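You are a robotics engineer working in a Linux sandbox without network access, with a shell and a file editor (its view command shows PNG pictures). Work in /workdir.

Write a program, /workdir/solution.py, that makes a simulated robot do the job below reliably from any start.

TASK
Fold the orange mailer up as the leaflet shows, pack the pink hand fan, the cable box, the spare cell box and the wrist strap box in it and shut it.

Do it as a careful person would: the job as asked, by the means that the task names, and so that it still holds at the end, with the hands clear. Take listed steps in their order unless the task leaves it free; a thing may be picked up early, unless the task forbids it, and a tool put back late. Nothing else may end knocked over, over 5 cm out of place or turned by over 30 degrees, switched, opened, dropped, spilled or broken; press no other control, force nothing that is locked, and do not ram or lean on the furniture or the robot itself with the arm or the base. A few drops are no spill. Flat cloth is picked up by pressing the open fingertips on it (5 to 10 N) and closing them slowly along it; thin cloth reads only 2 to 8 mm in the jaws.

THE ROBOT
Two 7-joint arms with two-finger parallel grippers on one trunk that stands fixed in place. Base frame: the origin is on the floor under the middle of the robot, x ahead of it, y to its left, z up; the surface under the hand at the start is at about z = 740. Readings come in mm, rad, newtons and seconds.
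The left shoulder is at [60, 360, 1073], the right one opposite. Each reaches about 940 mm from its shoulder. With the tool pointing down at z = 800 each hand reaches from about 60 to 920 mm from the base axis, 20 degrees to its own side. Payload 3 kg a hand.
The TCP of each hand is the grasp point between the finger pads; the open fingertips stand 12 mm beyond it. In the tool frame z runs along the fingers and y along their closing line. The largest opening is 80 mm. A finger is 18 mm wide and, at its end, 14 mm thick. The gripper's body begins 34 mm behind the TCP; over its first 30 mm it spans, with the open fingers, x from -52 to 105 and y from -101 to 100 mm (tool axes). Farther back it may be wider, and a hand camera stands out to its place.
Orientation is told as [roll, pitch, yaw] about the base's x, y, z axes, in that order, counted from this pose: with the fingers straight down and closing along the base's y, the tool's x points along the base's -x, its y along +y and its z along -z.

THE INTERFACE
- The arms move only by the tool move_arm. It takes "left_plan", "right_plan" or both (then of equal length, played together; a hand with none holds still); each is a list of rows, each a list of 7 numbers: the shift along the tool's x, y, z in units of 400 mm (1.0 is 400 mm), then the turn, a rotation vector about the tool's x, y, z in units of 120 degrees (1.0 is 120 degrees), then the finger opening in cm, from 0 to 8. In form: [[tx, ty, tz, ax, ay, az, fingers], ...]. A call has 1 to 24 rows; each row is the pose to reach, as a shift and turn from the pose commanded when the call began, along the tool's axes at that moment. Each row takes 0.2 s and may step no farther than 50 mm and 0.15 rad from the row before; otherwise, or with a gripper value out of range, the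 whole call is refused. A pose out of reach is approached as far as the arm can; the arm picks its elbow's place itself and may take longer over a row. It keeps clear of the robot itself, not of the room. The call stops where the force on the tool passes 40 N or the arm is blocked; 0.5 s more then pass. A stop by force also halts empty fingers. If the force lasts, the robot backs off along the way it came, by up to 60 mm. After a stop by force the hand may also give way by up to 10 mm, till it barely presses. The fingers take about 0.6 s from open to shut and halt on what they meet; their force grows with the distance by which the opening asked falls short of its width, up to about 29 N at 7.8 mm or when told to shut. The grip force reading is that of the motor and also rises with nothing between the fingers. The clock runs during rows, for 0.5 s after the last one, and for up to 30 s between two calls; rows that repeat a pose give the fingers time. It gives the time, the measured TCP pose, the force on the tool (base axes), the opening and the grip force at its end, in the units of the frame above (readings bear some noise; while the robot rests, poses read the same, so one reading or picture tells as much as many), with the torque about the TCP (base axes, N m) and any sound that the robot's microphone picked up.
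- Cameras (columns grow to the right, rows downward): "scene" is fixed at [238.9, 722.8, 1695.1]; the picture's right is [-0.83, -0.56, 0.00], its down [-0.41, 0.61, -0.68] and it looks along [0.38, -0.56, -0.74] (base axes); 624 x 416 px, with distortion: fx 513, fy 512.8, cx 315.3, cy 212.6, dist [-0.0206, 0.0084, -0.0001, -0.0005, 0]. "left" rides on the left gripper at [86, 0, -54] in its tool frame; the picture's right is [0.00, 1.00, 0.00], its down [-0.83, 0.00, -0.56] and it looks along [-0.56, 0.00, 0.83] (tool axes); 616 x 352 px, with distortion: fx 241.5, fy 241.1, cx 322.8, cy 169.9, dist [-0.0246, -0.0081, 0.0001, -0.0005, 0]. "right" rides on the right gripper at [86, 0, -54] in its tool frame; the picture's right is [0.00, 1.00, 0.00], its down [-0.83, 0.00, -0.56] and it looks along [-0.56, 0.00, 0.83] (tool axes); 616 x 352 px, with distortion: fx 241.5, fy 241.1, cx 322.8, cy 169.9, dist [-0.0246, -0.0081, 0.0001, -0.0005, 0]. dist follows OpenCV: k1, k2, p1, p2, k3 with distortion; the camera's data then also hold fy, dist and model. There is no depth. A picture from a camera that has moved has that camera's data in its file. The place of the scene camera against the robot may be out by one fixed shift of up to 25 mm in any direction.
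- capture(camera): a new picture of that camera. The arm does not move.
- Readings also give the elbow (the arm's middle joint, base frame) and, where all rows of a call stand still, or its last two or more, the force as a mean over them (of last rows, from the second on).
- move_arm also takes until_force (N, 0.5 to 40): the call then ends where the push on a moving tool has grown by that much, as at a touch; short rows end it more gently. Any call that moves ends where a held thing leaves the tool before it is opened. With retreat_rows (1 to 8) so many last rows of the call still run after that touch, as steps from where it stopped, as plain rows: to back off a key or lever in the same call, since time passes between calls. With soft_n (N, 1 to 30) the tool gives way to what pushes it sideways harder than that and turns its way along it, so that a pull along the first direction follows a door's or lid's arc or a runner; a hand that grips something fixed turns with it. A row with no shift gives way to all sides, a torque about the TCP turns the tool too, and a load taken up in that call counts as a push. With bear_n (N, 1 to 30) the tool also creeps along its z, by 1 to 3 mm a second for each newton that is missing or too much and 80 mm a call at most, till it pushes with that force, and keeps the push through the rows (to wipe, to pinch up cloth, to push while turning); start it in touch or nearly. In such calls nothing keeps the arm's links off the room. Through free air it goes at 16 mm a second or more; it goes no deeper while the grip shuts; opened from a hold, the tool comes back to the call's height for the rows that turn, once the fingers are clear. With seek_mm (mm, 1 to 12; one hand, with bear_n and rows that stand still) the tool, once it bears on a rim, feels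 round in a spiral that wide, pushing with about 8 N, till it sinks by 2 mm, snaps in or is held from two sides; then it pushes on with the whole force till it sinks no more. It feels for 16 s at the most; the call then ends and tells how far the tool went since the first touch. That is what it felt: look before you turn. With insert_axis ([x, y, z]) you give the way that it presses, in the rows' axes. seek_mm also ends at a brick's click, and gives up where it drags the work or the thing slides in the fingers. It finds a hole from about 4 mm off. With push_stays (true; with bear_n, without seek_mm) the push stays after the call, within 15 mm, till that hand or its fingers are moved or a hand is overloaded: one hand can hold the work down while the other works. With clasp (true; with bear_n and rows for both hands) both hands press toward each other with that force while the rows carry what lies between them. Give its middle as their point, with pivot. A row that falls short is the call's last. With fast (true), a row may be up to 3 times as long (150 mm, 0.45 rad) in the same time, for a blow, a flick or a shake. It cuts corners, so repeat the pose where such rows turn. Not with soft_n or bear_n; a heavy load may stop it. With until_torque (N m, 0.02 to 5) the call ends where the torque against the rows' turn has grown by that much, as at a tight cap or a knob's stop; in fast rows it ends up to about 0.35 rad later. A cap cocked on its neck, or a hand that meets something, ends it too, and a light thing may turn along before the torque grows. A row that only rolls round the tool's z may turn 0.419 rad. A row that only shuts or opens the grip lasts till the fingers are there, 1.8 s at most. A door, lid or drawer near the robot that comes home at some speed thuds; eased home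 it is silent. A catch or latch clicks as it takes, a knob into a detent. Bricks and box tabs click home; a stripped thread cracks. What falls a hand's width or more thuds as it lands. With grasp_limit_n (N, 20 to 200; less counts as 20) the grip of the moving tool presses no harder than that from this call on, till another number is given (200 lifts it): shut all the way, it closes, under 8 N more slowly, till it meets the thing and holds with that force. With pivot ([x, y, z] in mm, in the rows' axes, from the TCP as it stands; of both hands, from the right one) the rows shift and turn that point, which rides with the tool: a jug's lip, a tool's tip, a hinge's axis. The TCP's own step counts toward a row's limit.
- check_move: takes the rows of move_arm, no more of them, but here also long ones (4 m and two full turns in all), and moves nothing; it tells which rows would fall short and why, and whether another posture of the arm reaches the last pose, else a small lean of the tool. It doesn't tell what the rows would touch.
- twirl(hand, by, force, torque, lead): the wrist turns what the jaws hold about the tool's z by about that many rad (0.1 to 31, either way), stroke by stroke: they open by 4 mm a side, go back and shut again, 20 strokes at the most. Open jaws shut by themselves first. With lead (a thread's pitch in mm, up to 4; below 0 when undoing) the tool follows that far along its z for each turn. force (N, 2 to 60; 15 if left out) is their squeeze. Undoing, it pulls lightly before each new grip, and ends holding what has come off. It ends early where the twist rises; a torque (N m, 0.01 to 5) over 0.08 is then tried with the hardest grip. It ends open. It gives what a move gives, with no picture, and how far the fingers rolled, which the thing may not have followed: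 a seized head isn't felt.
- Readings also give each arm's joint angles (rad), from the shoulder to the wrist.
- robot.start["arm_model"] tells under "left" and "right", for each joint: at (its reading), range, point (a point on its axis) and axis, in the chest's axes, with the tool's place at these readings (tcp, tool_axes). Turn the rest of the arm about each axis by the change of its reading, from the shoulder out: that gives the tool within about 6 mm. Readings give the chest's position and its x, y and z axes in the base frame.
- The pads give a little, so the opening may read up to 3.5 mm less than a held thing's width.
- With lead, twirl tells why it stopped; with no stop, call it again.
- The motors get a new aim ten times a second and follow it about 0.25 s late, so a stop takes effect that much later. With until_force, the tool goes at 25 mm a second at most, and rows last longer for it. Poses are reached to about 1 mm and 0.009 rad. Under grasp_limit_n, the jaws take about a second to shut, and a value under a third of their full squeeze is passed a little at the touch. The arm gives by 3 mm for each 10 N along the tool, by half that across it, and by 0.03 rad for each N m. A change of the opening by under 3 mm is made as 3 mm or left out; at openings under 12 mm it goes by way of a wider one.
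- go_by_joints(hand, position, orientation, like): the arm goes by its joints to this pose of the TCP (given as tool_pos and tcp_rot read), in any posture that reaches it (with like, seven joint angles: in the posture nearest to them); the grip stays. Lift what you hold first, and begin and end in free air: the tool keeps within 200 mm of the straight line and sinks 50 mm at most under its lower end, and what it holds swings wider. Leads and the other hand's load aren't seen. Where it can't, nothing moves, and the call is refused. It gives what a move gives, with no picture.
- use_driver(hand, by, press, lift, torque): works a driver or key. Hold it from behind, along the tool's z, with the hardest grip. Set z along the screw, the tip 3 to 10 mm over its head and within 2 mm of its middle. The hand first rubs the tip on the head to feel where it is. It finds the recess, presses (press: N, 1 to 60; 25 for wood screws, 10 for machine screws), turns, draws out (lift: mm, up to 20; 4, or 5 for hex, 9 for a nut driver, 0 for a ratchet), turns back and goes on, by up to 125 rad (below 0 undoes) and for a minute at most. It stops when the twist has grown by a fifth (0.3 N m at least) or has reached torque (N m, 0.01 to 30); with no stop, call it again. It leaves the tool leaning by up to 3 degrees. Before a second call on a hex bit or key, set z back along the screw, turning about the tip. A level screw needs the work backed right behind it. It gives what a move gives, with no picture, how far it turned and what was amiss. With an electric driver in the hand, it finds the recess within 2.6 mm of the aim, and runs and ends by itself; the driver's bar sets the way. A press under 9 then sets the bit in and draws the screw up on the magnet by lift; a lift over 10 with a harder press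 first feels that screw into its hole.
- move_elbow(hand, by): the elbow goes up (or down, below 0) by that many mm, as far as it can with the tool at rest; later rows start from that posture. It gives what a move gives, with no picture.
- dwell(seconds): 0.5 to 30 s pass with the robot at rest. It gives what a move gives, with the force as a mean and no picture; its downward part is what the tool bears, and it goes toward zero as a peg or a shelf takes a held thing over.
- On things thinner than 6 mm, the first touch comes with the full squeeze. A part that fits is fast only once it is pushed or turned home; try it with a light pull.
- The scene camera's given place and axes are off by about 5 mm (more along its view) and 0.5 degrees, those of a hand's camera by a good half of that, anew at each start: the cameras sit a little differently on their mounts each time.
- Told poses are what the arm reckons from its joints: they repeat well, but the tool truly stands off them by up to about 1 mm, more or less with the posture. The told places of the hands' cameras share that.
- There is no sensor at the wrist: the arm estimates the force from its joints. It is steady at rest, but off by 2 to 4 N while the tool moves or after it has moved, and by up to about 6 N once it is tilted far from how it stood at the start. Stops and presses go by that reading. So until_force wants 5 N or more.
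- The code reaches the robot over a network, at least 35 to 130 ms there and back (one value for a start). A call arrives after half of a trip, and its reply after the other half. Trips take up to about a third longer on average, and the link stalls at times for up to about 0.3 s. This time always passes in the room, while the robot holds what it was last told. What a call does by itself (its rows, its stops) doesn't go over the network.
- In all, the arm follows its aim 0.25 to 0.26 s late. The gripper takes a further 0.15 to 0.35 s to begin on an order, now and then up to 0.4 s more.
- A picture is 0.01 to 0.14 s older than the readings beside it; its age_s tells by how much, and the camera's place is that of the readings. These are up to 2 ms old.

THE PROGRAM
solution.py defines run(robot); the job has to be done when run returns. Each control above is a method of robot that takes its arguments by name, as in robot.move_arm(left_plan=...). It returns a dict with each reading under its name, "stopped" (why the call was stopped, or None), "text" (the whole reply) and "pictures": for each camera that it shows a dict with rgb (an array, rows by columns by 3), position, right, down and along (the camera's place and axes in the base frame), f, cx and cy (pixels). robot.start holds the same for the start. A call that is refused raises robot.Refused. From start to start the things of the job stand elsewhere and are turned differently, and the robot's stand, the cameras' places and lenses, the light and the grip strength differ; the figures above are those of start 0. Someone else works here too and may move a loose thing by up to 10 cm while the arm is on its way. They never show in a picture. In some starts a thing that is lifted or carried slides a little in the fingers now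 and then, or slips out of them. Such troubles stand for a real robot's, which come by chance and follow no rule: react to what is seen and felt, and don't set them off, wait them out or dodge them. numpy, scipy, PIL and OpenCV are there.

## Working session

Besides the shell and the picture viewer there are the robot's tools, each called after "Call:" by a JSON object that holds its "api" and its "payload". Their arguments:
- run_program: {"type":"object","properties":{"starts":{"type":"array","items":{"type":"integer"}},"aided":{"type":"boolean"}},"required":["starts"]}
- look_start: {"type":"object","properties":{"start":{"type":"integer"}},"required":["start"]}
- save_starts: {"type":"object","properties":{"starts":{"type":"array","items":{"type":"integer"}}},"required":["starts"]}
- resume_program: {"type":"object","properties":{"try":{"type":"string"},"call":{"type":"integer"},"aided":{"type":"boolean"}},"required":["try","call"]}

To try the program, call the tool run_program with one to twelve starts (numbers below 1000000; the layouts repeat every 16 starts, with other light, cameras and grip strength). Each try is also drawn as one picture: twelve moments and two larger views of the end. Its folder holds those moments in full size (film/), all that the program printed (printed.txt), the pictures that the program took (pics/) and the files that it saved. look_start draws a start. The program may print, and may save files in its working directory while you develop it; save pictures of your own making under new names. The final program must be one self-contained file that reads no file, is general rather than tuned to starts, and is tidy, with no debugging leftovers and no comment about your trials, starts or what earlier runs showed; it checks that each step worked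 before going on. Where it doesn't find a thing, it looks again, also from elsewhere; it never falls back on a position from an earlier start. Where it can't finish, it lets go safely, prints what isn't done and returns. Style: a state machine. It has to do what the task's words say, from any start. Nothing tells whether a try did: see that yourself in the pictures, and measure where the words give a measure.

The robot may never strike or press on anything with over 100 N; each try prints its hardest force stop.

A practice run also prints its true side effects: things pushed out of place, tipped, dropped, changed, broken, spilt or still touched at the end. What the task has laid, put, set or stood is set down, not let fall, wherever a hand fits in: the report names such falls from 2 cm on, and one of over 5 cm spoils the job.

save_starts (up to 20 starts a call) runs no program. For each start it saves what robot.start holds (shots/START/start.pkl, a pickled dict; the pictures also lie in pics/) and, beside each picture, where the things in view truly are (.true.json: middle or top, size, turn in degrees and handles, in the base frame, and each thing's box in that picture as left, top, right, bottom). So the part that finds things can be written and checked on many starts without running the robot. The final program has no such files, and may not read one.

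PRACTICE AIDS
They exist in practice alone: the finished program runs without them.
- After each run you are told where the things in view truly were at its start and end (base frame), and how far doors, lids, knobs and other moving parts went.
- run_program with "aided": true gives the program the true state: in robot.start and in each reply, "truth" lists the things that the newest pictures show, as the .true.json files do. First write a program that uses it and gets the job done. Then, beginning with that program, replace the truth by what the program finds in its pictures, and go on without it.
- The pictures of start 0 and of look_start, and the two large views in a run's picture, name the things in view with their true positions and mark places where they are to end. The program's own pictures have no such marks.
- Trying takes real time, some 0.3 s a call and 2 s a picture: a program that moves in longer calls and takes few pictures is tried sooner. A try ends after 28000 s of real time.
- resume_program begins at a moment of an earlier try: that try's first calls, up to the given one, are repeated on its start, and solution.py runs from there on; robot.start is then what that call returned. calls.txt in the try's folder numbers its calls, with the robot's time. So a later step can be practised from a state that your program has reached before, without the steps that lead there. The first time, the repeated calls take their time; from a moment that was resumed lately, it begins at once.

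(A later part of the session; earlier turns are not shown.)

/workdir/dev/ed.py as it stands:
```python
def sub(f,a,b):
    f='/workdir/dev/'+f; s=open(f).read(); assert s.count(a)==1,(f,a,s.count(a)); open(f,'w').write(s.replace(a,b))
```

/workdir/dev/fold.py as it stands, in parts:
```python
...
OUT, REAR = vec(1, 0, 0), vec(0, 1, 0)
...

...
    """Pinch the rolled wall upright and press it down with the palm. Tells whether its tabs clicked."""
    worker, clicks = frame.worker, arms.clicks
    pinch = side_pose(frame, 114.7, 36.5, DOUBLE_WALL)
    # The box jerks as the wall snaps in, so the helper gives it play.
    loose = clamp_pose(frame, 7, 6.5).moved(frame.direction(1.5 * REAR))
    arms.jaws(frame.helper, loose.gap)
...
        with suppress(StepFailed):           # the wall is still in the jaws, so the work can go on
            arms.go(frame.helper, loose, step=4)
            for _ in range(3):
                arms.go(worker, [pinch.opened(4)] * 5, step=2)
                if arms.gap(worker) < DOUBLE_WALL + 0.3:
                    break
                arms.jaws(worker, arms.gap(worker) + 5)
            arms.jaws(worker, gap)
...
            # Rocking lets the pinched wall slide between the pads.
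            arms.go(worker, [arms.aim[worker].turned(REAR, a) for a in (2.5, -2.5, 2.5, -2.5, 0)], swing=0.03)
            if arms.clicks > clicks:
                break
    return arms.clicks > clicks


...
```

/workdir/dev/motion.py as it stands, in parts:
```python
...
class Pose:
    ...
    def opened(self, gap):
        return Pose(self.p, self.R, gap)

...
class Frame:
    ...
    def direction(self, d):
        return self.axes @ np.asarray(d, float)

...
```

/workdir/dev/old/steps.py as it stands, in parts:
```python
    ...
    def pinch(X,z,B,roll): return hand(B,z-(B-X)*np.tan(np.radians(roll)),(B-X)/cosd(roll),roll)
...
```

```bash
cd /workdir && cd dev && python - <<'E'
from ed import sub
sub('fold.py',"def latch_side(arms, frame, gaps=(8.5, 7.5, 9.2, 8, 7, 9.4), bias=1.0, depth=11):","def latch_side(arms, frame):")
sub('fold.py',"    for gap in gaps:\n","    for gap in (8.5, 7.5, 9.2, 8, 9.2, 7, 8.5, 9.4):\n")
sub('fold.py',"            for _ in range(5):\n                arms.go(worker, [pinch.opened(4)]","            for _ in range(3):\n                arms.go(worker, [pinch.opened(4)]")
sub('fold.py',"frame.direction(bias * OUT)), depth)","frame.direction(OUT)), 11)")
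E
cd /workdir; grep -n "def latch_side" -A22 dev/fold.py; dev/use "maxrec=8"
```

```text
252:def latch_side(arms, frame):
253-    """Pinch the rolled wall upright and press it down with the palm. Tells whether its tabs clicked."""
254-    worker, clicks = frame.worker, arms.clicks
255-    pinch = side_pose(frame, 114.7, 36.5, DOUBLE_WALL)
256-    # The box jerks as the wall snaps in, so the helper gives it play.
257-    loose = clamp_pose(frame, 7, 6.5).moved(frame.direction(1.5 * REAR))
258-    arms.jaws(frame.helper, loose.gap)
259-    for gap in (8.5, 7.5, 9.2, 8, 9.2, 7, 8.5, 9.4):
260-        with suppress(StepFailed):           # the wall is still in the jaws, so the work can go on
261-            arms.go(frame.helper, loose, step=4)
262-            for _ in range(3):
263-                arms.go(worker, [pinch.opened(4)] * 5, step=2)
264-                if arms.gap(worker) < DOUBLE_WALL + 0.3:
265-                    break
266-                arms.jaws(worker, arms.gap(worker) + 5)
267-            arms.jaws(worker, gap)
268-            arms.bear_down(worker, pinch.opened(gap).moved(frame.direction(OUT)), 11)
269-            # Rocking lets the pinched wall slide between the pads.
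270-            arms.go(worker, [arms.aim[worker].turned(REAR, a) for a in (2.5, -2.5, 2.5, -2.5, 0)], swing=0.03)
271-            if arms.clicks > clicks:
272-                break
273-    return arms.clicks > clicks
274-
```

Call:
{"api": "run_program", "payload": {"starts": [80,81,83,85,86,87,91,92,93,94], "aided": true}}

```text
start 80: the program ran to its end; ended at 927 s after 501 calls; force stops 1, the hardest at 40 N; side effects: none; picture: runs/076_start80/film.png
truly, at the start (base frame, mm): orange mailer middle [472.0, -23.0, 741.0], turned -72.0 degrees; pink hand fan middle [521.0, 294.0, 765.0], turned -18.0 degrees; orange mailer inside top [476.0, -22.0, 743.0], turned -72.0 degrees; cable box middle [686.0, -324.0, 750.0], turned 23.0 degrees; spare cell box middle [523.0, -380.0, 752.0], turned 20.0 degrees; wrist strap box middle [377.0, -296.0, 749.0], turned 16.0 degrees; orange mailer right inner wall middle [546.0, -244.0, 741.0], turned to 0.0 degrees (shut 90.0, open 0.0); orange mailer right wall top middle [533.0, -205.0, 741.0], turned to 0.0 degrees (shut 90.0, open 0.0); orange mailer left outer wall middle [425.0, 120.0, 741.0], turned to 0.0 degrees (shut 90.0, open 0.0); orange mailer left front ear middle [328.0, 77.0, 741.0], turned to -0.0 degrees (shut 90.0, open 0.0); orange mailer right front ear middle [417.0, -191.0, 741.0], turned to -0.0 degrees (shut 90.0, open 0.0); orange mailer left wall top middle [412.0, 159.0, 741.0], turned to 0.0 degrees (shut 90.0, open 0.0); orange mailer right outer wall middle [520.0, -167.0, 741.0], turned to -0.0 degrees (shut 90.0, open 0.0); orange mailer front wall middle [371.0, -57.0, 741.0], turned to 0.0 degrees (shut 90.0, open 0.0); orange mailer left inner wall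 middle [399.0, 197.0, 741.0], turned to 0.0 degrees (shut 90.0, open 0.0); orange mailer left back ear middle [527.0, 144.0, 741.0], turned to 0.0 degrees (shut 90.0, open 0.0)
truly, at the end (base frame, mm): orange mailer right wall top middle [500.0, -103.0, 817.0], turned to 81.3 degrees (shut 90.0, open 0.0); orange mailer left wall top middle [502.0, 117.0, 817.0], turned to 89.4 degrees (shut 90.0, open 0.0); orange mailer right outer wall middle [500.0, -106.0, 779.0], turned to 89.7 degrees (shut 90.0, open 0.0); orange mailer left outer wall middle [502.0, 121.0, 779.0], turned to 89.6 degrees (shut 90.0, open 0.0); orange mailer left lid wing middle [503.0, 110.0, 786.0], turned to 89.2 degrees (shut 90.0, open 0.0); orange mailer right inner wall middle [500.0, -99.0, 781.0], turned to 98.1 degrees (shut 90.0, open 0.0); orange mailer lid middle [502.0, 7.0, 814.0], turned to 91.1 degrees (shut 90.0, open 0.0); orange mailer front wall middle [432.0, 8.0, 779.0], turned to 89.2 degrees (shut 90.0, open 0.0); blue cell middle [663.0, 626.0, 776.0], turned -93.0 degrees; mailer leaflet middle [906.0, 418.0, 873.0], turned -96.0 degrees
truly, parts that move: orange mailer right inner wall turns from 90 (shut) to 0 (open) degrees: 0 at the start, 0 to 111.1 on the way, 98.1 at the end; orange mailer right wall top turns from 90 (shut) to 0 (open) degrees: 0 at the start, 0 to 81.6 on the way, 81.3 at the end; orange mailer left outer wall turns from 90 (shut) to 0 (open) degrees: 0 at the start, 0 to 90.3 on the way, 89.6 at the end; orange mailer left front ear turns from 90 (shut) to 0 (open) degrees: -0 at the start, -21.8 to 145.5 on the way, 89.6 at the end; orange mailer right front ear turns from 90 (shut) to 0 (open) degrees: -0 at the start, -21.8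 to 147 on the way, 89.6 at the end; orange mailer left wall top turns from 90 (shut) to 0 (open) degrees: 0 at the start, 0 to 99.1 on the way, 89.4 at the end; orange mailer right outer wall turns from 90 (shut) to 0 (open) degrees: -0 at the start, -0.5 to 90.3 on the way, 89.7 at the end; orange mailer front wall turns from 90 (shut) to 0 (open) degrees: 0 at the start, 0 to 144.5 on the way, 89.2 at the end

start 81: the program ran to its end; ended at 932 s after 497 calls; force stops 0; side effects: none; picture: runs/076_start81/film.png
truly, at the start (base frame, mm): orange mailer middle [543.0, -7.0, 741.0], turned -87.0 degrees; pink hand fan middle [473.0, 368.0, 765.0], turned 31.0 degrees; orange mailer inside top [547.0, -7.0, 743.0], turned -87.0 degrees; cable box middle [439.0, -328.0, 750.0], turned -8.0 degrees; spare cell box middle [602.0, -362.0, 752.0], turned 18.0 degrees; wrist strap box middle [810.0, -205.0, 749.0], turned 50.0 degrees; orange mailer right inner wall middle [557.0, -239.0, 741.0], turned to 0.0 degrees (shut 90.0, open 0.0); orange mailer right wall top middle [555.0, -199.0, 741.0], turned to 0.0 degrees (shut 90.0, open 0.0); orange mailer left outer wall middle [534.0, 144.0, 741.0], turned to 0.0 degrees (shut 90.0, open 0.0); orange mailer right outer wall middle [552.0, -158.0, 741.0], turned to -0.0 degrees (shut 90.0, open 0.0); orange mailer left back ear middle [639.0, 140.0, 741.0], turned to 0.0 degrees (shut 90.0, open 0.0); orange mailer left wall top middle [531.0, 184.0, 741.0], turned to 0.0 degrees (shut 90.0, open 0.0); orange mailer right front ear middle [446.0, -155.0, 741.0], turned to -0.0 degrees (shut 90.0, open 0.0); orange mailer left inner wall middle [529.0, 225.0, 741.0], turned to 0.0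 degrees (shut 90.0, open 0.0); orange mailer back wall middle [649.0, -1.0, 741.0], turned to -0.0 degrees (shut 90.0, open 0.0); orange mailer left front ear middle [429.0, 128.0, 741.0], turned to -0.0 degrees (shut 90.0, open 0.0)
truly, at the end (base frame, mm): orange mailer right wall top middle [508.0, -100.0, 817.0], turned to 83.9 degrees (shut 90.0, open 0.0); orange mailer left wall top middle [509.0, 121.0, 816.0], turned to 90.5 degrees (shut 90.0, open 0.0); orange mailer right outer wall middle [508.0, -103.0, 779.0], turned to 89.7 degrees (shut 90.0, open 0.0); orange mailer left outer wall middle [509.0, 124.0, 779.0], turned to 89.6 degrees (shut 90.0, open 0.0); orange mailer left lid wing middle [510.0, 113.0, 786.0], turned to 89.2 degrees (shut 90.0, open 0.0); orange mailer right inner wall middle [508.0, -96.0, 780.0], turned to 95.5 degrees (shut 90.0, open 0.0); orange mailer left inner wall middle [509.0, 117.0, 779.0], turned to 88.9 degrees (shut 90.0, open 0.0); orange mailer lid middle [509.0, 11.0, 814.0], turned to 91.1 degrees (shut 90.0, open 0.0); orange mailer front wall middle [439.0, 11.0, 779.0], turned to 89.3 degrees (shut 90.0, open 0.0); mailer leaflet middle [884.0, 412.0, 873.0], turned -86.0 degrees; orange bush middle [520.0, 626.0, 748.0], turned -91.0 degrees; thumb nut middle [453.0, 625.0, 750.0], turned -85.0 degrees; blue cell middle [663.0, 626.0, 776.0], turned -93.0 degrees
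truly, parts that move: orange mailer right inner wall turns from 90 (shut) to 0 (open) degrees: 0 at the start, 0 to 117.3 on the way, 95.5 at the end; orange mailer right wall top turns from 90 (shut) to 0 (open) degrees: 0 at the start, 0 to 84.2 on the way, 83.9 at the end; orange mailer left outer wall turns from 90 (shut) to 0 (open) degrees: 0 at the start, 0 to 90.3 on the way, 89.6 at the end; orange mailer right outer wall turns from 90 (shut) to 0 (open) degrees: -0 at the start, -0.5 to 90.3 on the way, 89.7 at the end; orange mailer left back ear turns from 90 (shut) to 0 (open) degrees: 0 at the start, -21.9 to 141.7 on the way, 89.6 at the end; orange mailer left wall top turns from 90 (shut) to 0 (open) degrees: 0 at the start, -0.1 to 99.4 on the way, 90.5 at the end; orange mailer right front ear turns from 90 (shut) to 0 (open) degrees: -0 at the start, -23.3 to 147.4 on the way, 89.6 at the end; orange mailer left inner wall turns from 90 (shut) to 0 (open) degrees: 0 at the start, -0.1 to 104.6 on the way, 88.9 at the end

start 83: the program ran to its end; ended at 1094 s after 598 calls; force stops 0; side effects: none; picture: runs/076_start83/film.png
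truly, at the start (base frame, mm): orange mailer middle [529.0, -70.0, 741.0], turned -80.0 degrees; pink hand fan middle [519.0, 318.0, 765.0], turned 23.0 degrees; orange mailer inside top [533.0, -69.0, 743.0], turned -80.0 degrees; cable box middle [405.0, -319.0, 750.0], turned 150.0 degrees; spare cell box middle [495.0, -412.0, 752.0], turned -121.0 degrees; wrist strap box middle [686.0, -330.0, 749.0], turned -100.0 degrees; orange mailer left back ear middle [608.0, 88.0, 741.0], turned to 0.0 degrees (shut 90.0, open 0.0); orange mailer right inner wall middle [571.0, -298.0, 741.0], turned to 0.0 degrees (shut 90.0, open 0.0); orange mailer left lid wing middle [715.0, 97.0, 741.0], turned to 0.0 degrees (shut 90.0, open 0.0); orange mailer right wall top middle [564.0, -258.0, 741.0], turned to 0.0 degrees (shut 90.0, open 0.0); orange mailer left outer wall middle [502.0, 79.0, 741.0], turned to 0.0 degrees (shut 90.0, open 0.0); orange mailer left wall top middle [495.0, 119.0, 741.0], turned to 0.0 degrees (shut 90.0, open 0.0); orange mailer left inner wall middle [488.0, 159.0, 741.0], turned to 0.0 degrees (shut 90.0, open 0.0); orange mailer back wall middle [634.0, -51.0, 741.0], turned to -0.0 degrees (shut 90.0, open 0.0); orange mailer lid middle [737.0, -32.0, 741.0], turned to -0.0 degrees (shut 90.0, open 0.0); orange mailer right outer wall middle [557.0, -218.0, 741.0], turned to -0.0 degrees (shut 90.0, open 0.0)
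truly, at the end (base frame, mm): orange mailer right wall top middle [514.0, -122.0, 817.0], turned to 80.1 degrees (shut 90.0, open 0.0); orange mailer left wall top middle [514.0, 99.0, 816.0], turned to 94.1 degrees (shut 90.0, open 0.0); orange mailer left outer wall middle [514.0, 102.0, 779.0], turned to 89.7 degrees (shut 90.0, open 0.0); orange mailer right outer wall middle [514.0, -125.0, 779.0], turned to 89.7 degrees (shut 90.0, open 0.0); orange mailer left lid wing middle [514.0, 91.0, 786.0], turned to 88.6 degrees (shut 90.0, open 0.0); orange mailer right inner wall middle [514.0, -118.0, 781.0], turned to 99.2 degrees (shut 90.0, open 0.0); orange mailer left inner wall middle [514.0, 95.0, 779.0], turned to 86.0 degrees (shut 90.0, open 0.0); mailer leaflet middle [829.0, 387.0, 873.0], turned -92.0 degrees; orange mailer lid middle [514.0, -12.0, 814.0], turned to 91.0 degrees (shut 90.0, open 0.0); blue cell middle [613.0, 576.0, 776.0], turned -93.0 degrees; orange mailer front wall middle [445.0, -12.0, 779.0], turned to 89.3 degrees (shut 90.0, open 0.0)
truly, parts that move: orange mailer left back ear turns from 90 (shut) to 0 (open) degrees: 0 at the start, -21.9 to 141.5 on the way, 89.6 at the end; orange mailer right inner wall turns from 90 (shut) to 0 (open) degrees: 0 at the start, -0.1 to 120.9 on the way, 99.2 at the end; orange mailer left lid wing turns from 90 (shut) to 0 (open) degrees: 0 at the start, 0 to 144.1 on the way, 88.6 at the end; orange mailer right wall top turns from 90 (shut) to 0 (open) degrees: 0 at the start, 0 to 80.8 on the way, 80.1 at the end; orange mailer left outer wall turns from 90 (shut) to 0 (open) degrees: 0 at the start, -0.1 to 90.3 on the way, 89.7 at the end; orange mailer left wall top turns from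 90 (shut) to 0 (open) degrees: 0 at the start, 0 to 99.5 on the way, 94.1 at the end; orange mailer left inner wall turns from 90 (shut) to 0 (open) degrees: 0 at the start, 0 to 104.9 on the way, 86 at the end; orange mailer back wall turns from 90 (shut) to 0 (open) degrees: -0 at the start, -0 to 145.4 on the way, 90.9 at the end
FAIL pack(spare cell box) the spare cell box is no longer there
FAIL pack(wrist strap box) stopped in row 6 (right hand): the held thing left the tool; the comma

start 85: the program ran to its end; ended at 973 s after 517 calls; force stops 1, the hardest at 41 N; side effects: none; picture: runs/076_start85/film.png
truly, at the start (base frame, mm): orange mailer middle [456.0, -127.0, 741.0], turned -53.0 degrees; pink hand fan middle [479.0, 262.0, 765.0], turned -13.0 degrees; orange mailer inside top [460.0, -124.0, 743.0], turned -53.0 degrees; cable box middle [478.0, -395.0, 750.0], turned 32.0 degrees; spare cell box middle [384.0, -424.0, 752.0], turned 145.0 degrees; wrist strap box middle [610.0, -498.0, 749.0], turned -165.0 degrees; orange mailer back wall middle [542.0, -63.0, 741.0], turned to -0.0 degrees (shut 90.0, open 0.0); orange mailer lid middle [626.0, 0.0, 741.0], turned to -0.0 degrees (shut 90.0, open 0.0); orange mailer left back ear middle [456.0, 50.0, 741.0], turned to 0.0 degrees (shut 90.0, open 0.0); orange mailer left lid wing middle [549.0, 105.0, 741.0], turned to 0.0 degrees (shut 90.0, open 0.0); orange mailer right back ear middle [625.0, -177.0, 741.0], turned to 0.0 degrees (shut 90.0, open 0.0); orange mailer right front ear middle [457.0, -303.0, 741.0], turned to -0.0 degrees (shut 90.0, open 0.0); orange mailer right lid wing middle [705.0, -104.0, 741.0], turned to 0.0 degrees (shut 90.0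, open 0.0); orange mailer left outer wall middle [366.0, -6.0, 741.0], turned to -0.0 degrees (shut 90.0, open 0.0); orange mailer right inner wall middle [595.0, -313.0, 741.0], turned to 0.0 degrees (shut 90.0, open 0.0); orange mailer tuck flap middle [707.0, 60.0, 741.0], turned to -0.0 degrees (shut 90.0, open 0.0)
truly, at the end (base frame, mm): orange mailer right wall top middle [502.0, -137.0, 817.0], turned to 87.5 degrees (shut 90.0, open 0.0); orange mailer left wall top middle [497.0, 84.0, 817.0], turned to 89.4 degrees (shut 90.0, open 0.0); orange mailer right outer wall middle [502.0, -140.0, 779.0], turned to 89.6 degrees (shut 90.0, open 0.0); orange mailer left outer wall middle [497.0, 87.0, 779.0], turned to 89.6 degrees (shut 90.0, open 0.0); orange mailer right inner wall middle [502.0, -133.0, 780.0], turned to 91.9 degrees (shut 90.0, open 0.0); orange mailer left inner wall middle [497.0, 80.0, 780.0], turned to 90.0 degrees (shut 90.0, open 0.0); mailer leaflet middle [809.0, 394.0, 873.0], turned -87.0 degrees; orange mailer lid middle [500.0, -27.0, 814.0], turned to 91.0 degrees (shut 90.0, open 0.0); orange mailer front wall middle [430.0, -28.0, 779.0], turned to 89.3 degrees (shut 90.0, open 0.0); blue cell middle [613.0, 576.0, 776.0], turned -93.0 degrees; orange bush middle [470.0, 576.0, 748.0], turned -91.0 degrees; thumb nut middle [403.0, 575.0, 750.0], turned -85.0 degrees; blue cell middle [613.0, 644.0, 776.0], turned -85.0 degrees
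truly, parts that move: orange mailer back wall turns from 90 (shut) to 0 (open) degrees: -0 at the start, -0 to 146.4 on the way, 90.9 at the end; orange mailer lid turns from 90 (shut) to 0 (open) degrees: -0 at the start, -1.3 to 91 on the way, 91 at the end; orange mailer left back ear turns from 90 (shut) to 0 (open) degrees: 0 at the start, -24.6 to 142.3 on the way, 89.6 at the end; orange mailer left lid wing turns from 90 (shut) to 0 (open) degrees: 0 at the start, 0 to 144.9 on the way, 89.2 at the end; orange mailer right back ear turns from 90 (shut) to 0 (open) degrees: 0 at the start, -24.6 to 142.9 on the way, 89.6 at the end; orange mailer right front ear turns from 90 (shut) to 0 (open) degrees: -0 at the start, -22.1 to 148.8 on the way, 89.6 at the end; orange mailer right lid wing turns from 90 (shut) to 0 (open) degrees: 0 at the start, 0 to 146 on the way, 89.2 at the end; orange mailer left outer wall turns from 90 (shut) to 0 (open) degrees: -0 at the start, -1.2 to 90.3 on the way, 89.6 at the end

start 86: the program ran to its end; ended at 945 s after 524 calls; force stops 0; side effects: none; picture: runs/076_start86/film.png
truly, at the start (base frame, mm): orange mailer middle [535.0, -44.0, 741.0], turned -117.0 degrees; pink hand fan middle [511.0, 290.0, 765.0], turned -20.0 degrees; orange mailer inside top [539.0, -46.0, 743.0], turned -117.0 degrees; cable box middle [484.0, -512.0, 750.0], turned 135.0 degrees; spare cell box middle [584.0, -453.0, 752.0], turned 48.0 degrees; wrist strap box middle [388.0, -394.0, 749.0], turned -59.0 degrees; orange mailer left back ear middle [693.0, 35.0, 741.0], turned to 0.0 degrees (shut 90.0, open 0.0); orange mailer left outer wall middle [603.0, 91.0, 741.0], turned to 0.0 degrees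 (shut 90.0, open 0.0); orange mailer left wall top middle [622.0, 127.0, 741.0], turned to 0.0 degrees (shut 90.0, open 0.0); orange mailer back wall middle [630.0, -92.0, 741.0], turned to -0.0 degrees (shut 90.0, open 0.0); orange mailer left inner wall middle [640.0, 163.0, 741.0], turned to 0.0 degrees (shut 90.0, open 0.0); orange mailer left lid wing middle [783.0, -24.0, 741.0], turned to 0.0 degrees (shut 90.0, open 0.0); orange mailer right inner wall middle [430.0, -251.0, 741.0], turned to 0.0 degrees (shut 90.0, open 0.0); orange mailer right wall top middle [448.0, -215.0, 741.0], turned to 0.0 degrees (shut 90.0, open 0.0); orange mailer left front ear middle [505.0, 130.0, 741.0], turned to -0.0 degrees (shut 90.0, open 0.0); orange mailer lid middle [724.0, -139.0, 741.0], turned to -0.0 degrees (shut 90.0, open 0.0)
truly, at the end (base frame, mm): orange mailer right wall top middle [505.0, -105.0, 817.0], turned to 81.1 degrees (shut 90.0, open 0.0); orange mailer left wall top middle [506.0, 115.0, 816.0], turned to 90.4 degrees (shut 90.0, open 0.0); orange mailer right outer wall middle [505.0, -109.0, 779.0], turned to 89.7 degrees (shut 90.0, open 0.0); orange mailer left outer wall middle [506.0, 118.0, 779.0], turned to 89.6 degrees (shut 90.0, open 0.0); orange mailer right inner wall middle [505.0, -102.0, 781.0], turned to 98.3 degrees (shut 90.0, open 0.0); orange mailer left lid wing middle [507.0, 107.0, 786.0], turned to 89.2 degrees (shut 90.0, open 0.0); orange mailer left inner wall middle [506.0, 111.0, 779.0], turned to 89.0 degrees (shut 90.0, open 0.0); orange mailer lid middle [506.0, 5.0, 814.0], turned to 91.2 degrees (shut 90.0, open 0.0); blue cell middle [663.0, 576.0, 776.0], turned -93.0 degrees; orange mailer back wall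 middle [574.0, 4.0, 779.0], turned to 90.8 degrees (shut 90.0, open 0.0); orange mailer front wall middle [436.0, 5.0, 779.0], turned to 89.4 degrees (shut 90.0, open 0.0); mailer leaflet middle [880.0, 382.0, 873.0], turned -79.0 degrees; blue cell middle [663.0, 644.0, 776.0], turned -85.0 degrees
truly, parts that move: orange mailer left back ear turns from 90 (shut) to 0 (open) degrees: 0 at the start, -22.2 to 141.2 on the way, 89.6 at the end; orange mailer left outer wall turns from 90 (shut) to 0 (open) degrees: 0 at the start, 0 to 90.3 on the way, 89.6 at the end; orange mailer left wall top turns from 90 (shut) to 0 (open) degrees: 0 at the start, 0 to 98.3 on the way, 90.4 at the end; orange mailer back wall turns from 90 (shut) to 0 (open) degrees: -0 at the start, -0 to 145.6 on the way, 90.8 at the end; orange mailer left inner wall turns from 90 (shut) to 0 (open) degrees: 0 at the start, 0 to 101.6 on the way, 89 at the end; orange mailer left lid wing turns from 90 (shut) to 0 (open) degrees: 0 at the start, 0 to 143.2 on the way, 89.2 at the end; orange mailer right inner wall turns from 90 (shut) to 0 (open) degrees: 0 at the start, 0 to 109.3 on the way, 98.3 at the end; orange mailer right wall top turns from 90 (shut) to 0 (open) degrees: 0 at the start, 0 to 81.5 on the way, 81.1 at the end
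FAIL raise_flap(front) the edge slipped off the fingers

start 87: the program ran to its end; ended at 948 s after 509 calls; force stops 1, the hardest at 40 N; side effects: none; picture: runs/076_start87/film.png
truly, at the start (base frame, mm): orange mailer middle [437.0, -15.0, 741.0], turned -116.0 degrees; pink hand fan middle [506.0, 347.0, 765.0], turned 24.0 degrees; orange mailer inside top [440.0, -17.0, 743.0], turned -116.0 degrees; cable box middle [532.0, -436.0, 750.0], turned 131.0 degrees; spare cell box middle [432.0, -381.0, 752.0], turned -42.0 degrees; wrist strap box middle [533.0, -353.0, 749.0], turned -120.0 degrees; orange mailer left outer wall middle [504.0, 120.0, 741.0], turned to 0.0 degrees (shut 90.0, open 0.0); orange mailer left wall top middle [522.0, 157.0, 741.0], turned to 0.0 degrees (shut 90.0, open 0.0); orange mailer left back ear middle [594.0, 65.0, 741.0], turned to 0.0 degrees (shut 90.0, open 0.0); orange mailer left front ear middle [405.0, 158.0, 741.0], turned to -0.0 degrees (shut 90.0, open 0.0); orange mailer back wall middle [532.0, -62.0, 741.0], turned to -0.0 degrees (shut 90.0, open 0.0); orange mailer front wall middle [341.0, 32.0, 741.0], turned to 0.0 degrees (shut 90.0, open 0.0); orange mailer left inner wall middle [540.0, 193.0, 741.0], turned to 0.0 degrees (shut 90.0, open 0.0); orange mailer left lid wing middle [685.0, 8.0, 741.0], turned to 0.0 degrees (shut 90.0, open 0.0); orange mailer lid middle [626.0, -109.0, 741.0], turned to -0.0 degrees (shut 90.0, open 0.0); orange mailer right lid wing middle [569.0, -226.0, 741.0], turned to 0.0 degrees (shut 90.0, open 0.0)
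truly, at the end (base frame, mm): orange mailer right wall top middle [442.0, -120.0, 817.0], turned to 89.7 degrees (shut 90.0, open 0.0); orange mailer left wall top middle [442.0, 100.0, 816.0], turned to 91.7 degrees (shut 90.0, open 0.0); orange mailer right outer wall middle [442.0, -123.0, 779.0], turned to 89.6 degrees (shut 90.0, open 0.0); orange mailer left outer wall middle [442.0, 104.0, 779.0], turned to 89.7 degrees (shut 90.0, open 0.0); orange mailer left lid wing middle [442.0, 93.0, 786.0], turned to 89.1 degrees (shut 90.0, open 0.0); orange mailer right inner wall middle [442.0, -116.0, 780.0], turned to 89.8 degrees (shut 90.0, open 0.0); orange mailer left inner wall middle [442.0, 97.0, 779.0], turned to 87.9 degrees (shut 90.0, open 0.0); mailer leaflet middle [734.0, 422.0, 873.0], turned -87.0 degrees; orange mailer lid middle [442.0, -10.0, 814.0], turned to 91.0 degrees (shut 90.0, open 0.0); orange mailer front wall middle [372.0, -10.0, 779.0], turned to 89.3 degrees (shut 90.0, open 0.0); blue cell middle [563.0, 626.0, 776.0], turned -93.0 degrees; orange bush middle [420.0, 626.0, 748.0], turned -91.0 degrees; thumb nut middle [353.0, 625.0, 750.0], turned -85.0 degrees
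truly, parts that move: orange mailer left outer wall turns from 90 (shut) to 0 (open) degrees: 0 at the start, -1.5 to 90.3 on the way, 89.7 at the end; orange mailer left wall top turns from 90 (shut) to 0 (open) degrees: 0 at the start, 0 to 99.2 on the way, 91.7 at the end; orange mailer left back ear turns from 90 (shut) to 0 (open) degrees: 0 at the start, -23.3 to 141.8 on the way, 89.6 at the end; orange mailer left front ear turns from 90 (shut) to 0 (open) degrees: -0 at the start, -22.2 to 146.8 on the way, 89.6 at the end; orange mailer back wall turns from 90 (shut) to 0 (open) degrees: -0 at the start, -0 to 145.9 on the way, 90.9 at the end; orange mailer front wall turns from 90 (shut) to 0 (open) degrees: 0 at the start, 0 to 144.6 on the way, 89.3 at the end; orange mailer left inner wall turns from 90 (shut) to 0 (open) degrees: 0 at the start, 0 to 99.4 on the way, 87.9 at the end; orange mailer left lid wing turns from 90 (shut) to 0 (open) degrees: 0 at the start, 0 to 143.9 on the way, 89.1 at the end
FAIL raise_flap(front) stopped in row 7 (right hand): the force on the tool passed its limit

start 91: the program ran to its end; ended at 1009 s after 524 calls; force stops 0; side effects: none; picture: runs/076_start91/film.png
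truly, at the start (base frame, mm): orange mailer middle [523.0, -93.0, 741.0], turned -105.0 degrees; pink hand fan middle [519.0, 311.0, 765.0], turned 13.0 degrees; orange mailer inside top [527.0, -94.0, 743.0], turned -105.0 degrees; cable box middle [595.0, -373.0, 750.0], turned -109.0 degrees; spare cell box middle [446.0, -511.0, 752.0], turned -49.0 degrees; wrist strap box middle [572.0, -455.0, 749.0], turned 133.0 degrees; orange mailer left front ear middle [460.0, 71.0, 741.0], turned to -0.0 degrees (shut 90.0, open 0.0); orange mailer left outer wall middle [564.0, 52.0, 741.0], turned to 0.0 degrees (shut 90.0, open 0.0); orange mailer left wall top middle [574.0, 92.0, 741.0], turned to 0.0 degrees (shut 90.0, open 0.0); orange mailer front wall middle [421.0, -65.0, 741.0], turned to 0.0 degrees (shut 90.0, open 0.0); orange mailer left inner wall middle [585.0, 130.0, 741.0], turned to 0.0 degrees (shut 90.0, open 0.0); orange mailer left back ear middle [662.0, 15.0, 741.0], turned to 0.0 degrees (shut 90.0, open 0.0); orange mailer back wall middle [626.0, -122.0, 741.0], turned to -0.0 degrees (shut 90.0, open 0.0); orange mailer right inner wall middle [461.0, -317.0, 741.0], turned to 0.0 degrees (shut 90.0, open 0.0); orange mailer right front ear middle [384.0, -201.0, 741.0], turned to -0.0 degrees (shut 90.0, open 0.0); orange mailer right wall top middle [472.0, -278.0, 741.0], turned to 0.0 degrees (shut 90.0, open 0.0)
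truly, at the end (base frame, mm): orange mailer right wall top middle [500.0, -122.0, 817.0], turned to 89.3 degrees (shut 90.0, open 0.0); orange mailer left wall top middle [506.0, 98.0, 816.0], turned to 94.0 degrees (shut 90.0, open 0.0); orange mailer right outer wall middle [500.0, -126.0, 779.0], turned to 89.6 degrees (shut 90.0, open 0.0); orange mailer left outer wall middle [506.0, 101.0, 779.0], turned to 89.7 degrees (shut 90.0, open 0.0); orange mailer left lid wing middle [507.0, 91.0, 786.0], turned to 88.5 degrees (shut 90.0, open 0.0); orange mailer right inner wall middle [500.0, -119.0, 780.0], turned to 90.2 degrees (shut 90.0, open 0.0); orange mailer left inner wall middle [506.0, 95.0, 779.0], turned to 86.2 degrees (shut 90.0, open 0.0); orange mailer lid middle [504.0, -12.0, 814.0], turned to 91.4 degrees (shut 90.0, open 0.0); orange mailer front wall middle [434.0, -10.0, 779.0], turned to 89.3 degrees (shut 90.0, open 0.0); blue cell middle [663.0, 576.0, 776.0], turned -93.0 degrees; mailer leaflet middle [883.0, 356.0, 873.0], turned -87.0 degrees; blue cell middle [663.0, 644.0, 776.0], turned -85.0 degrees
truly, parts that move: orange mailer left front ear turns from 90 (shut) to 0 (open) degrees: -0 at the start, -21.2 to 145.2 on the way, 89.6 at the end; orange mailer left outer wall turns from 90 (shut) to 0 (open) degrees: 0 at the start, 0 to 90.3 on the way, 89.7 at the end; orange mailer left wall top turns from 90 (shut) to 0 (open) degrees: 0 at the start, 0 to 98.4 on the way, 94 at the end; orange mailer front wall turns from 90 (shut) to 0 (open) degrees: 0 at the start, 0 to 144.2 on the way, 89.3 at the end; orange mailer left inner wall turns from 90 (shut) to 0 (open) degrees: 0 at the start, 0 to 106.2 on the way, 86.2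 at the end; orange mailer left back ear turns from 90 (shut) to 0 (open) degrees: 0 at the start, -21.5 to 142 on the way, 89.6 at the end; orange mailer back wall turns from 90 (shut) to 0 (open) degrees: -0 at the start, -0 to 145.3 on the way, 90.6 at the end; orange mailer right inner wall turns from 90 (shut) to 0 (open) degrees: 0 at the start, 0 to 107.2 on the way, 90.2 at the end

start 92: the program ran to its end; ended at 1014 s after 558 calls; force stops 0; side effects: none; picture: runs/076_start92/film.png
truly, at the start (base frame, mm): orange mailer middle [598.0, 13.0, 741.0], turned -32.0 degrees; pink hand fan middle [634.0, 424.0, 765.0], turned 5.0 degrees; orange mailer inside top [600.0, 17.0, 743.0], turned -32.0 degrees; cable box middle [476.0, -212.0, 750.0], turned 137.0 degrees; spare cell box middle [567.0, -235.0, 752.0], turned 168.0 degrees; wrist strap box middle [692.0, -299.0, 749.0], turned -134.0 degrees; orange mailer back wall middle [654.0, 104.0, 741.0], turned to -0.0 degrees (shut 90.0, open 0.0); orange mailer lid middle [709.0, 193.0, 741.0], turned to 0.0 degrees (shut 90.0, open 0.0); orange mailer left lid wing middle [598.0, 263.0, 741.0], turned to 0.0 degrees (shut 90.0, open 0.0); orange mailer left back ear middle [533.0, 177.0, 741.0], turned to 0.0 degrees (shut 90.0, open 0.0); orange mailer tuck flap middle [762.0, 279.0, 741.0], turned to -0.0 degrees (shut 90.0, open 0.0); orange mailer left outer wall middle [469.0, 93.0, 741.0], turned to -0.0 degrees (shut 90.0, open 0.0); orange mailer right lid wing middle [820.0, 125.0, 741.0], turned to 0.0 degrees (shut 90.0, open 0.0); orange mailer right back ear middle [773.0, 29.0, 741.0], turned to 0.0 degrees (shut 90.0, open 0.0); orange mailer left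 wall top middle [434.0, 114.0, 741.0], turned to 0.0 degrees (shut 90.0, open 0.0); orange mailer left inner wall middle [400.0, 135.0, 741.0], turned to 0.0 degrees (shut 90.0, open 0.0)
truly, at the end (base frame, mm): orange mailer right wall top middle [501.0, -101.0, 817.0], turned to 80.2 degrees (shut 90.0, open 0.0); orange mailer left wall top middle [504.0, 119.0, 817.0], turned to 89.7 degrees (shut 90.0, open 0.0); orange mailer left outer wall middle [504.0, 122.0, 779.0], turned to 89.6 degrees (shut 90.0, open 0.0); orange mailer right outer wall middle [501.0, -105.0, 779.0], turned to 89.7 degrees (shut 90.0, open 0.0); orange mailer left lid wing middle [504.0, 111.0, 786.0], turned to 89.2 degrees (shut 90.0, open 0.0); orange mailer right inner wall middle [501.0, -98.0, 781.0], turned to 99.1 degrees (shut 90.0, open 0.0); orange mailer left inner wall middle [504.0, 115.0, 780.0], turned to 89.7 degrees (shut 90.0, open 0.0); orange mailer lid middle [503.0, 9.0, 814.0], turned to 91.0 degrees (shut 90.0, open 0.0); orange mailer front wall middle [433.0, 10.0, 779.0], turned to 89.3 degrees (shut 90.0, open 0.0)
truly, parts that move: orange mailer back wall turns from 90 (shut) to 0 (open) degrees: -0 at the start, -0 to 145.4 on the way, 91 at the end; orange mailer lid turns from 90 (shut) to 0 (open) degrees: 0 at the start, -1.8 to 91 on the way, 91 at the end; orange mailer left lid wing turns from 90 (shut) to 0 (open) degrees: 0 at the start, 0 to 144.8 on the way, 89.2 at the end; orange mailer left back ear turns from 90 (shut) to 0 (open) degrees: 0 at the start, -21.7 to 142.8 on the way, 89.6 at the end; orange mailer tuck flap turns from 90 (shut) to 0 (open) degrees: -0 at the start, -44.1 to 120.8 on the way, 88.7 at the end; orange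 mailer left outer wall turns from 90 (shut) to 0 (open) degrees: -0 at the start, -0 to 90.3 on the way, 89.6 at the end; orange mailer right lid wing turns from 90 (shut) to 0 (open) degrees: 0 at the start, -0.7 to 144 on the way, 89.3 at the end; orange mailer right back ear turns from 90 (shut) to 0 (open) degrees: 0 at the start, -21.7 to 140.4 on the way, 89.6 at the end
FAIL raise_flap(tuck) the edge slipped off the fingers

start 93: the program ran to its end; ended at 974 s after 520 calls; force stops 1, the hardest at 40 N; side effects: none; picture: runs/076_start93/film.png
truly, at the start (base frame, mm): orange mailer middle [695.0, -172.0, 741.0], turned 66.0 degrees; pink hand fan middle [522.0, 263.0, 765.0], turned -37.0 degrees; orange mailer inside top [692.0, -170.0, 743.0], turned 66.0 degrees; cable box middle [438.0, -464.0, 750.0], turned -165.0 degrees; spare cell box middle [740.0, -499.0, 752.0], turned -100.0 degrees; wrist strap box middle [646.0, -516.0, 749.0], turned 93.0 degrees; orange mailer right lid wing middle [553.0, 33.0, 741.0], turned to 0.0 degrees (shut 90.0, open 0.0); orange mailer left inner wall middle [602.0, -385.0, 741.0], turned to 0.0 degrees (shut 90.0, open 0.0); orange mailer lid middle [502.0, -87.0, 741.0], turned to 0.0 degrees (shut 90.0, open 0.0); orange mailer left wall top middle [618.0, -348.0, 741.0], turned to 0.0 degrees (shut 90.0, open 0.0); orange mailer tuck flap middle [409.0, -46.0, 741.0], turned to -0.0 degrees (shut 90.0, open 0.0); orange mailer left back ear middle [542.0, -259.0, 741.0], turned to 0.0 degrees (shut 90.0, open 0.0); orange mailer right back ear middle [656.0, 0.0, 741.0], turned to 0.0 degrees (shut 90.0, open 0.0); orange mailer left outer wall middle [635.0, -310.0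, 741.0], turned to 0.0 degrees (shut 90.0, open 0.0); orange mailer back wall middle [598.0, -129.0, 741.0], turned to -0.0 degrees (shut 90.0, open 0.0); orange mailer left lid wing middle [448.0, -206.0, 741.0], turned to 0.0 degrees (shut 90.0, open 0.0)
truly, at the end (base frame, mm): orange mailer right wall top middle [505.0, -111.0, 817.0], turned to 81.8 degrees (shut 90.0, open 0.0); orange mailer left wall top middle [504.0, 110.0, 817.0], turned to 89.8 degrees (shut 90.0, open 0.0); orange mailer right outer wall middle [505.0, -114.0, 779.0], turned to 89.7 degrees (shut 90.0, open 0.0); orange mailer left outer wall middle [504.0, 113.0, 779.0], turned to 89.6 degrees (shut 90.0, open 0.0); orange mailer left lid wing middle [504.0, 102.0, 786.0], turned to 89.2 degrees (shut 90.0, open 0.0); orange mailer right inner wall middle [505.0, -107.0, 780.0], turned to 97.6 degrees (shut 90.0, open 0.0); orange mailer left inner wall middle [504.0, 106.0, 780.0], turned to 89.7 degrees (shut 90.0, open 0.0); orange mailer lid middle [504.0, -1.0, 814.0], turned to 91.0 degrees (shut 90.0, open 0.0); thumb nut middle [453.0, 575.0, 750.0], turned -85.0 degrees; orange mailer back wall middle [573.0, 0.0, 779.0], turned to 91.0 degrees (shut 90.0, open 0.0); blue cell middle [663.0, 576.0, 776.0], turned -93.0 degrees; orange mailer front wall middle [435.0, -1.0, 779.0], turned to 89.3 degrees (shut 90.0, open 0.0); mailer leaflet middle [917.0, 332.0, 873.0], turned -88.0 degrees; orange bush middle [523.0, 647.0, 748.0], turned -91.0 degrees; speed knob middle [592.0, 646.0, 751.0], turned -96.0 degrees; thumb nut middle [455.0, 647.0, 750.0], turned -92.0 degrees
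truly, parts that move: orange mailer right lid wing turns from 90 (shut) to 0 (open) degrees: 0 at the start, 0 to 144.4 on the way, 89.3 at the end; orange mailer left inner wall turns from 90 (shut) to 0 (open) degrees: 0 at the start, 0 to 105.8 on the way, 89.7 at the end; orange mailer lid turns from 90 (shut) to 0 (open) degrees: 0 at the start, -1.7 to 91 on the way, 91 at the end; orange mailer left wall top turns from 90 (shut) to 0 (open) degrees: 0 at the start, 0 to 99.3 on the way, 89.8 at the end; orange mailer tuck flap turns from 90 (shut) to 0 (open) degrees: -0 at the start, -44.5 to 122.2 on the way, 88.7 at the end; orange mailer left back ear turns from 90 (shut) to 0 (open) degrees: 0 at the start, -22.2 to 141.7 on the way, 89.6 at the end; orange mailer right back ear turns from 90 (shut) to 0 (open) degrees: 0 at the start, -22.2 to 141.9 on the way, 89.6 at the end; orange mailer left outer wall turns from 90 (shut) to 0 (open) degrees: 0 at the start, 0 to 90.3 on the way, 89.6 at the end

start 94: the program ran to its end; ended at 218 s after 149 calls; force stops 0; side effects: none; picture: runs/076_start94/film.png
truly, at the start (base frame, mm): orange mailer middle [415.0, -29.0, 741.0], turned -78.0 degrees; pink hand fan middle [422.0, 288.0, 765.0], turned -11.0 degrees; orange mailer inside top [418.0, -28.0, 743.0], turned -78.0 degrees; cable box middle [707.0, -285.0, 750.0], turned -163.0 degrees; spare cell box middle [678.0, -428.0, 752.0], turned -146.0 degrees; wrist strap box middle [437.0, -384.0, 749.0], turned 53.0 degrees; orange mailer back wall middle [519.0, -6.0, 741.0], turned to -0.0 degrees (shut 90.0, open 0.0); orange mailer left back ear middle [487.0, 132.0, 741.0], turned to 0.0 degrees (shut 90.0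, open 0.0); orange mailer lid middle [621.0, 16.0, 741.0], turned to -0.0 degrees (shut 90.0, open 0.0); orange mailer left lid wing middle [594.0, 144.0, 741.0], turned to 0.0 degrees (shut 90.0, open 0.0); orange mailer left outer wall middle [382.0, 119.0, 741.0], turned to 0.0 degrees (shut 90.0, open 0.0); orange mailer right back ear middle [548.0, -145.0, 741.0], turned to 0.0 degrees (shut 90.0, open 0.0); orange mailer left wall top middle [374.0, 159.0, 741.0], turned to 0.0 degrees (shut 90.0, open 0.0); orange mailer right lid wing middle [650.0, -111.0, 741.0], turned to 0.0 degrees (shut 90.0, open 0.0); orange mailer tuck flap middle [720.0, 38.0, 741.0], turned to -0.0 degrees (shut 90.0, open 0.0); orange mailer left inner wall middle [365.0, 198.0, 741.0], turned to 0.0 degrees (shut 90.0, open 0.0)
truly, at the end (base frame, mm): orange mailer middle [417.0, -28.0, 742.0], turned -77.0 degrees; pink hand fan middle [422.0, 288.0, 765.0], turned -11.0 degrees; orange mailer inside top [421.0, -27.0, 743.0], turned -77.0 degrees; cable box middle [707.0, -285.0, 750.0], turned -163.0 degrees; spare cell box middle [678.0, -428.0, 752.0], turned -146.0 degrees; wrist strap box middle [437.0, -384.0, 749.0], turned 53.0 degrees; orange mailer front wall middle [347.0, -44.0, 779.0], turned to 85.9 degrees (shut 90.0, open 0.0); orange mailer right front ear middle [374.0, -182.0, 777.0], turned to -9.7 degrees (shut 90.0, open 0.0); orange mailer left front ear middle [311.0, 93.0, 777.0], turned to -9.7 degrees (shut 90.0, open 0.0); orange mailer right outer wall middle [451.0, -175.0, 742.0], turned to 0.0 degrees (shut 90.0, open 0.0); orange mailer back wall middle [521.0, -4.0, 742.0], turned to -0.0 degrees (shut 90.0, open 0.0); orange mailer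 right wall top middle [460.0, -215.0, 742.0], turned to 0.0 degrees (shut 90.0, open 0.0); orange mailer left outer wall middle [384.0, 120.0, 742.0], turned to 0.0 degrees (shut 90.0, open 0.0); orange mailer right back ear middle [551.0, -142.0, 742.0], turned to 0.0 degrees (shut 90.0, open 0.0); orange mailer right inner wall middle [469.0, -254.0, 742.0], turned to -0.0 degrees (shut 90.0, open 0.0); orange mailer left wall top middle [375.0, 159.0, 742.0], turned to 0.0 degrees (shut 90.0, open 0.0)
truly, parts that move: orange mailer back wall turns from 90 (shut) to 0 (open) degrees: -0 at the start, -0 to -0 on the way, -0 at the end; orange mailer left back ear turns from 90 (shut) to 0 (open) degrees: 0 at the start, 0 to 0 on the way, 0 at the end; orange mailer lid turns from 90 (shut) to 0 (open) degrees: -0 at the start, -0 to -0 on the way, 0 at the end; orange mailer left lid wing turns from 90 (shut) to 0 (open) degrees: 0 at the start, 0 to 0 on the way, 0 at the end; orange mailer left outer wall turns from 90 (shut) to 0 (open) degrees: 0 at the start, 0 to 0 on the way, 0 at the end; orange mailer right back ear turns from 90 (shut) to 0 (open) degrees: 0 at the start, 0 to 0 on the way, 0 at the end; orange mailer left wall top turns from 90 (shut) to 0 (open) degrees: 0 at the start, 0 to 0 on the way, 0 at the end; orange mailer right lid wing turns from 90 (shut) to 0 (open) degrees: 0 at the start, 0 to 0 on the way, 0 at the end
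FAIL raise_flap(front) the edge slipped off the fingers
FAIL move_mailer(front) the mailer has been moved
FAIL move_mailer(front) the mailer has been moved
FAIL move_mailer(front) the mailer has been moved
FAIL move_mailer(front) the mailer has been moved
FAIL move_mailer(front) the mailer has been moved
FAIL move_mailer(front) the mailer has been moved
FAIL move_mailer(front) the mailer has been moved
FAIL move_mailer(front) the mailer has been moved
```

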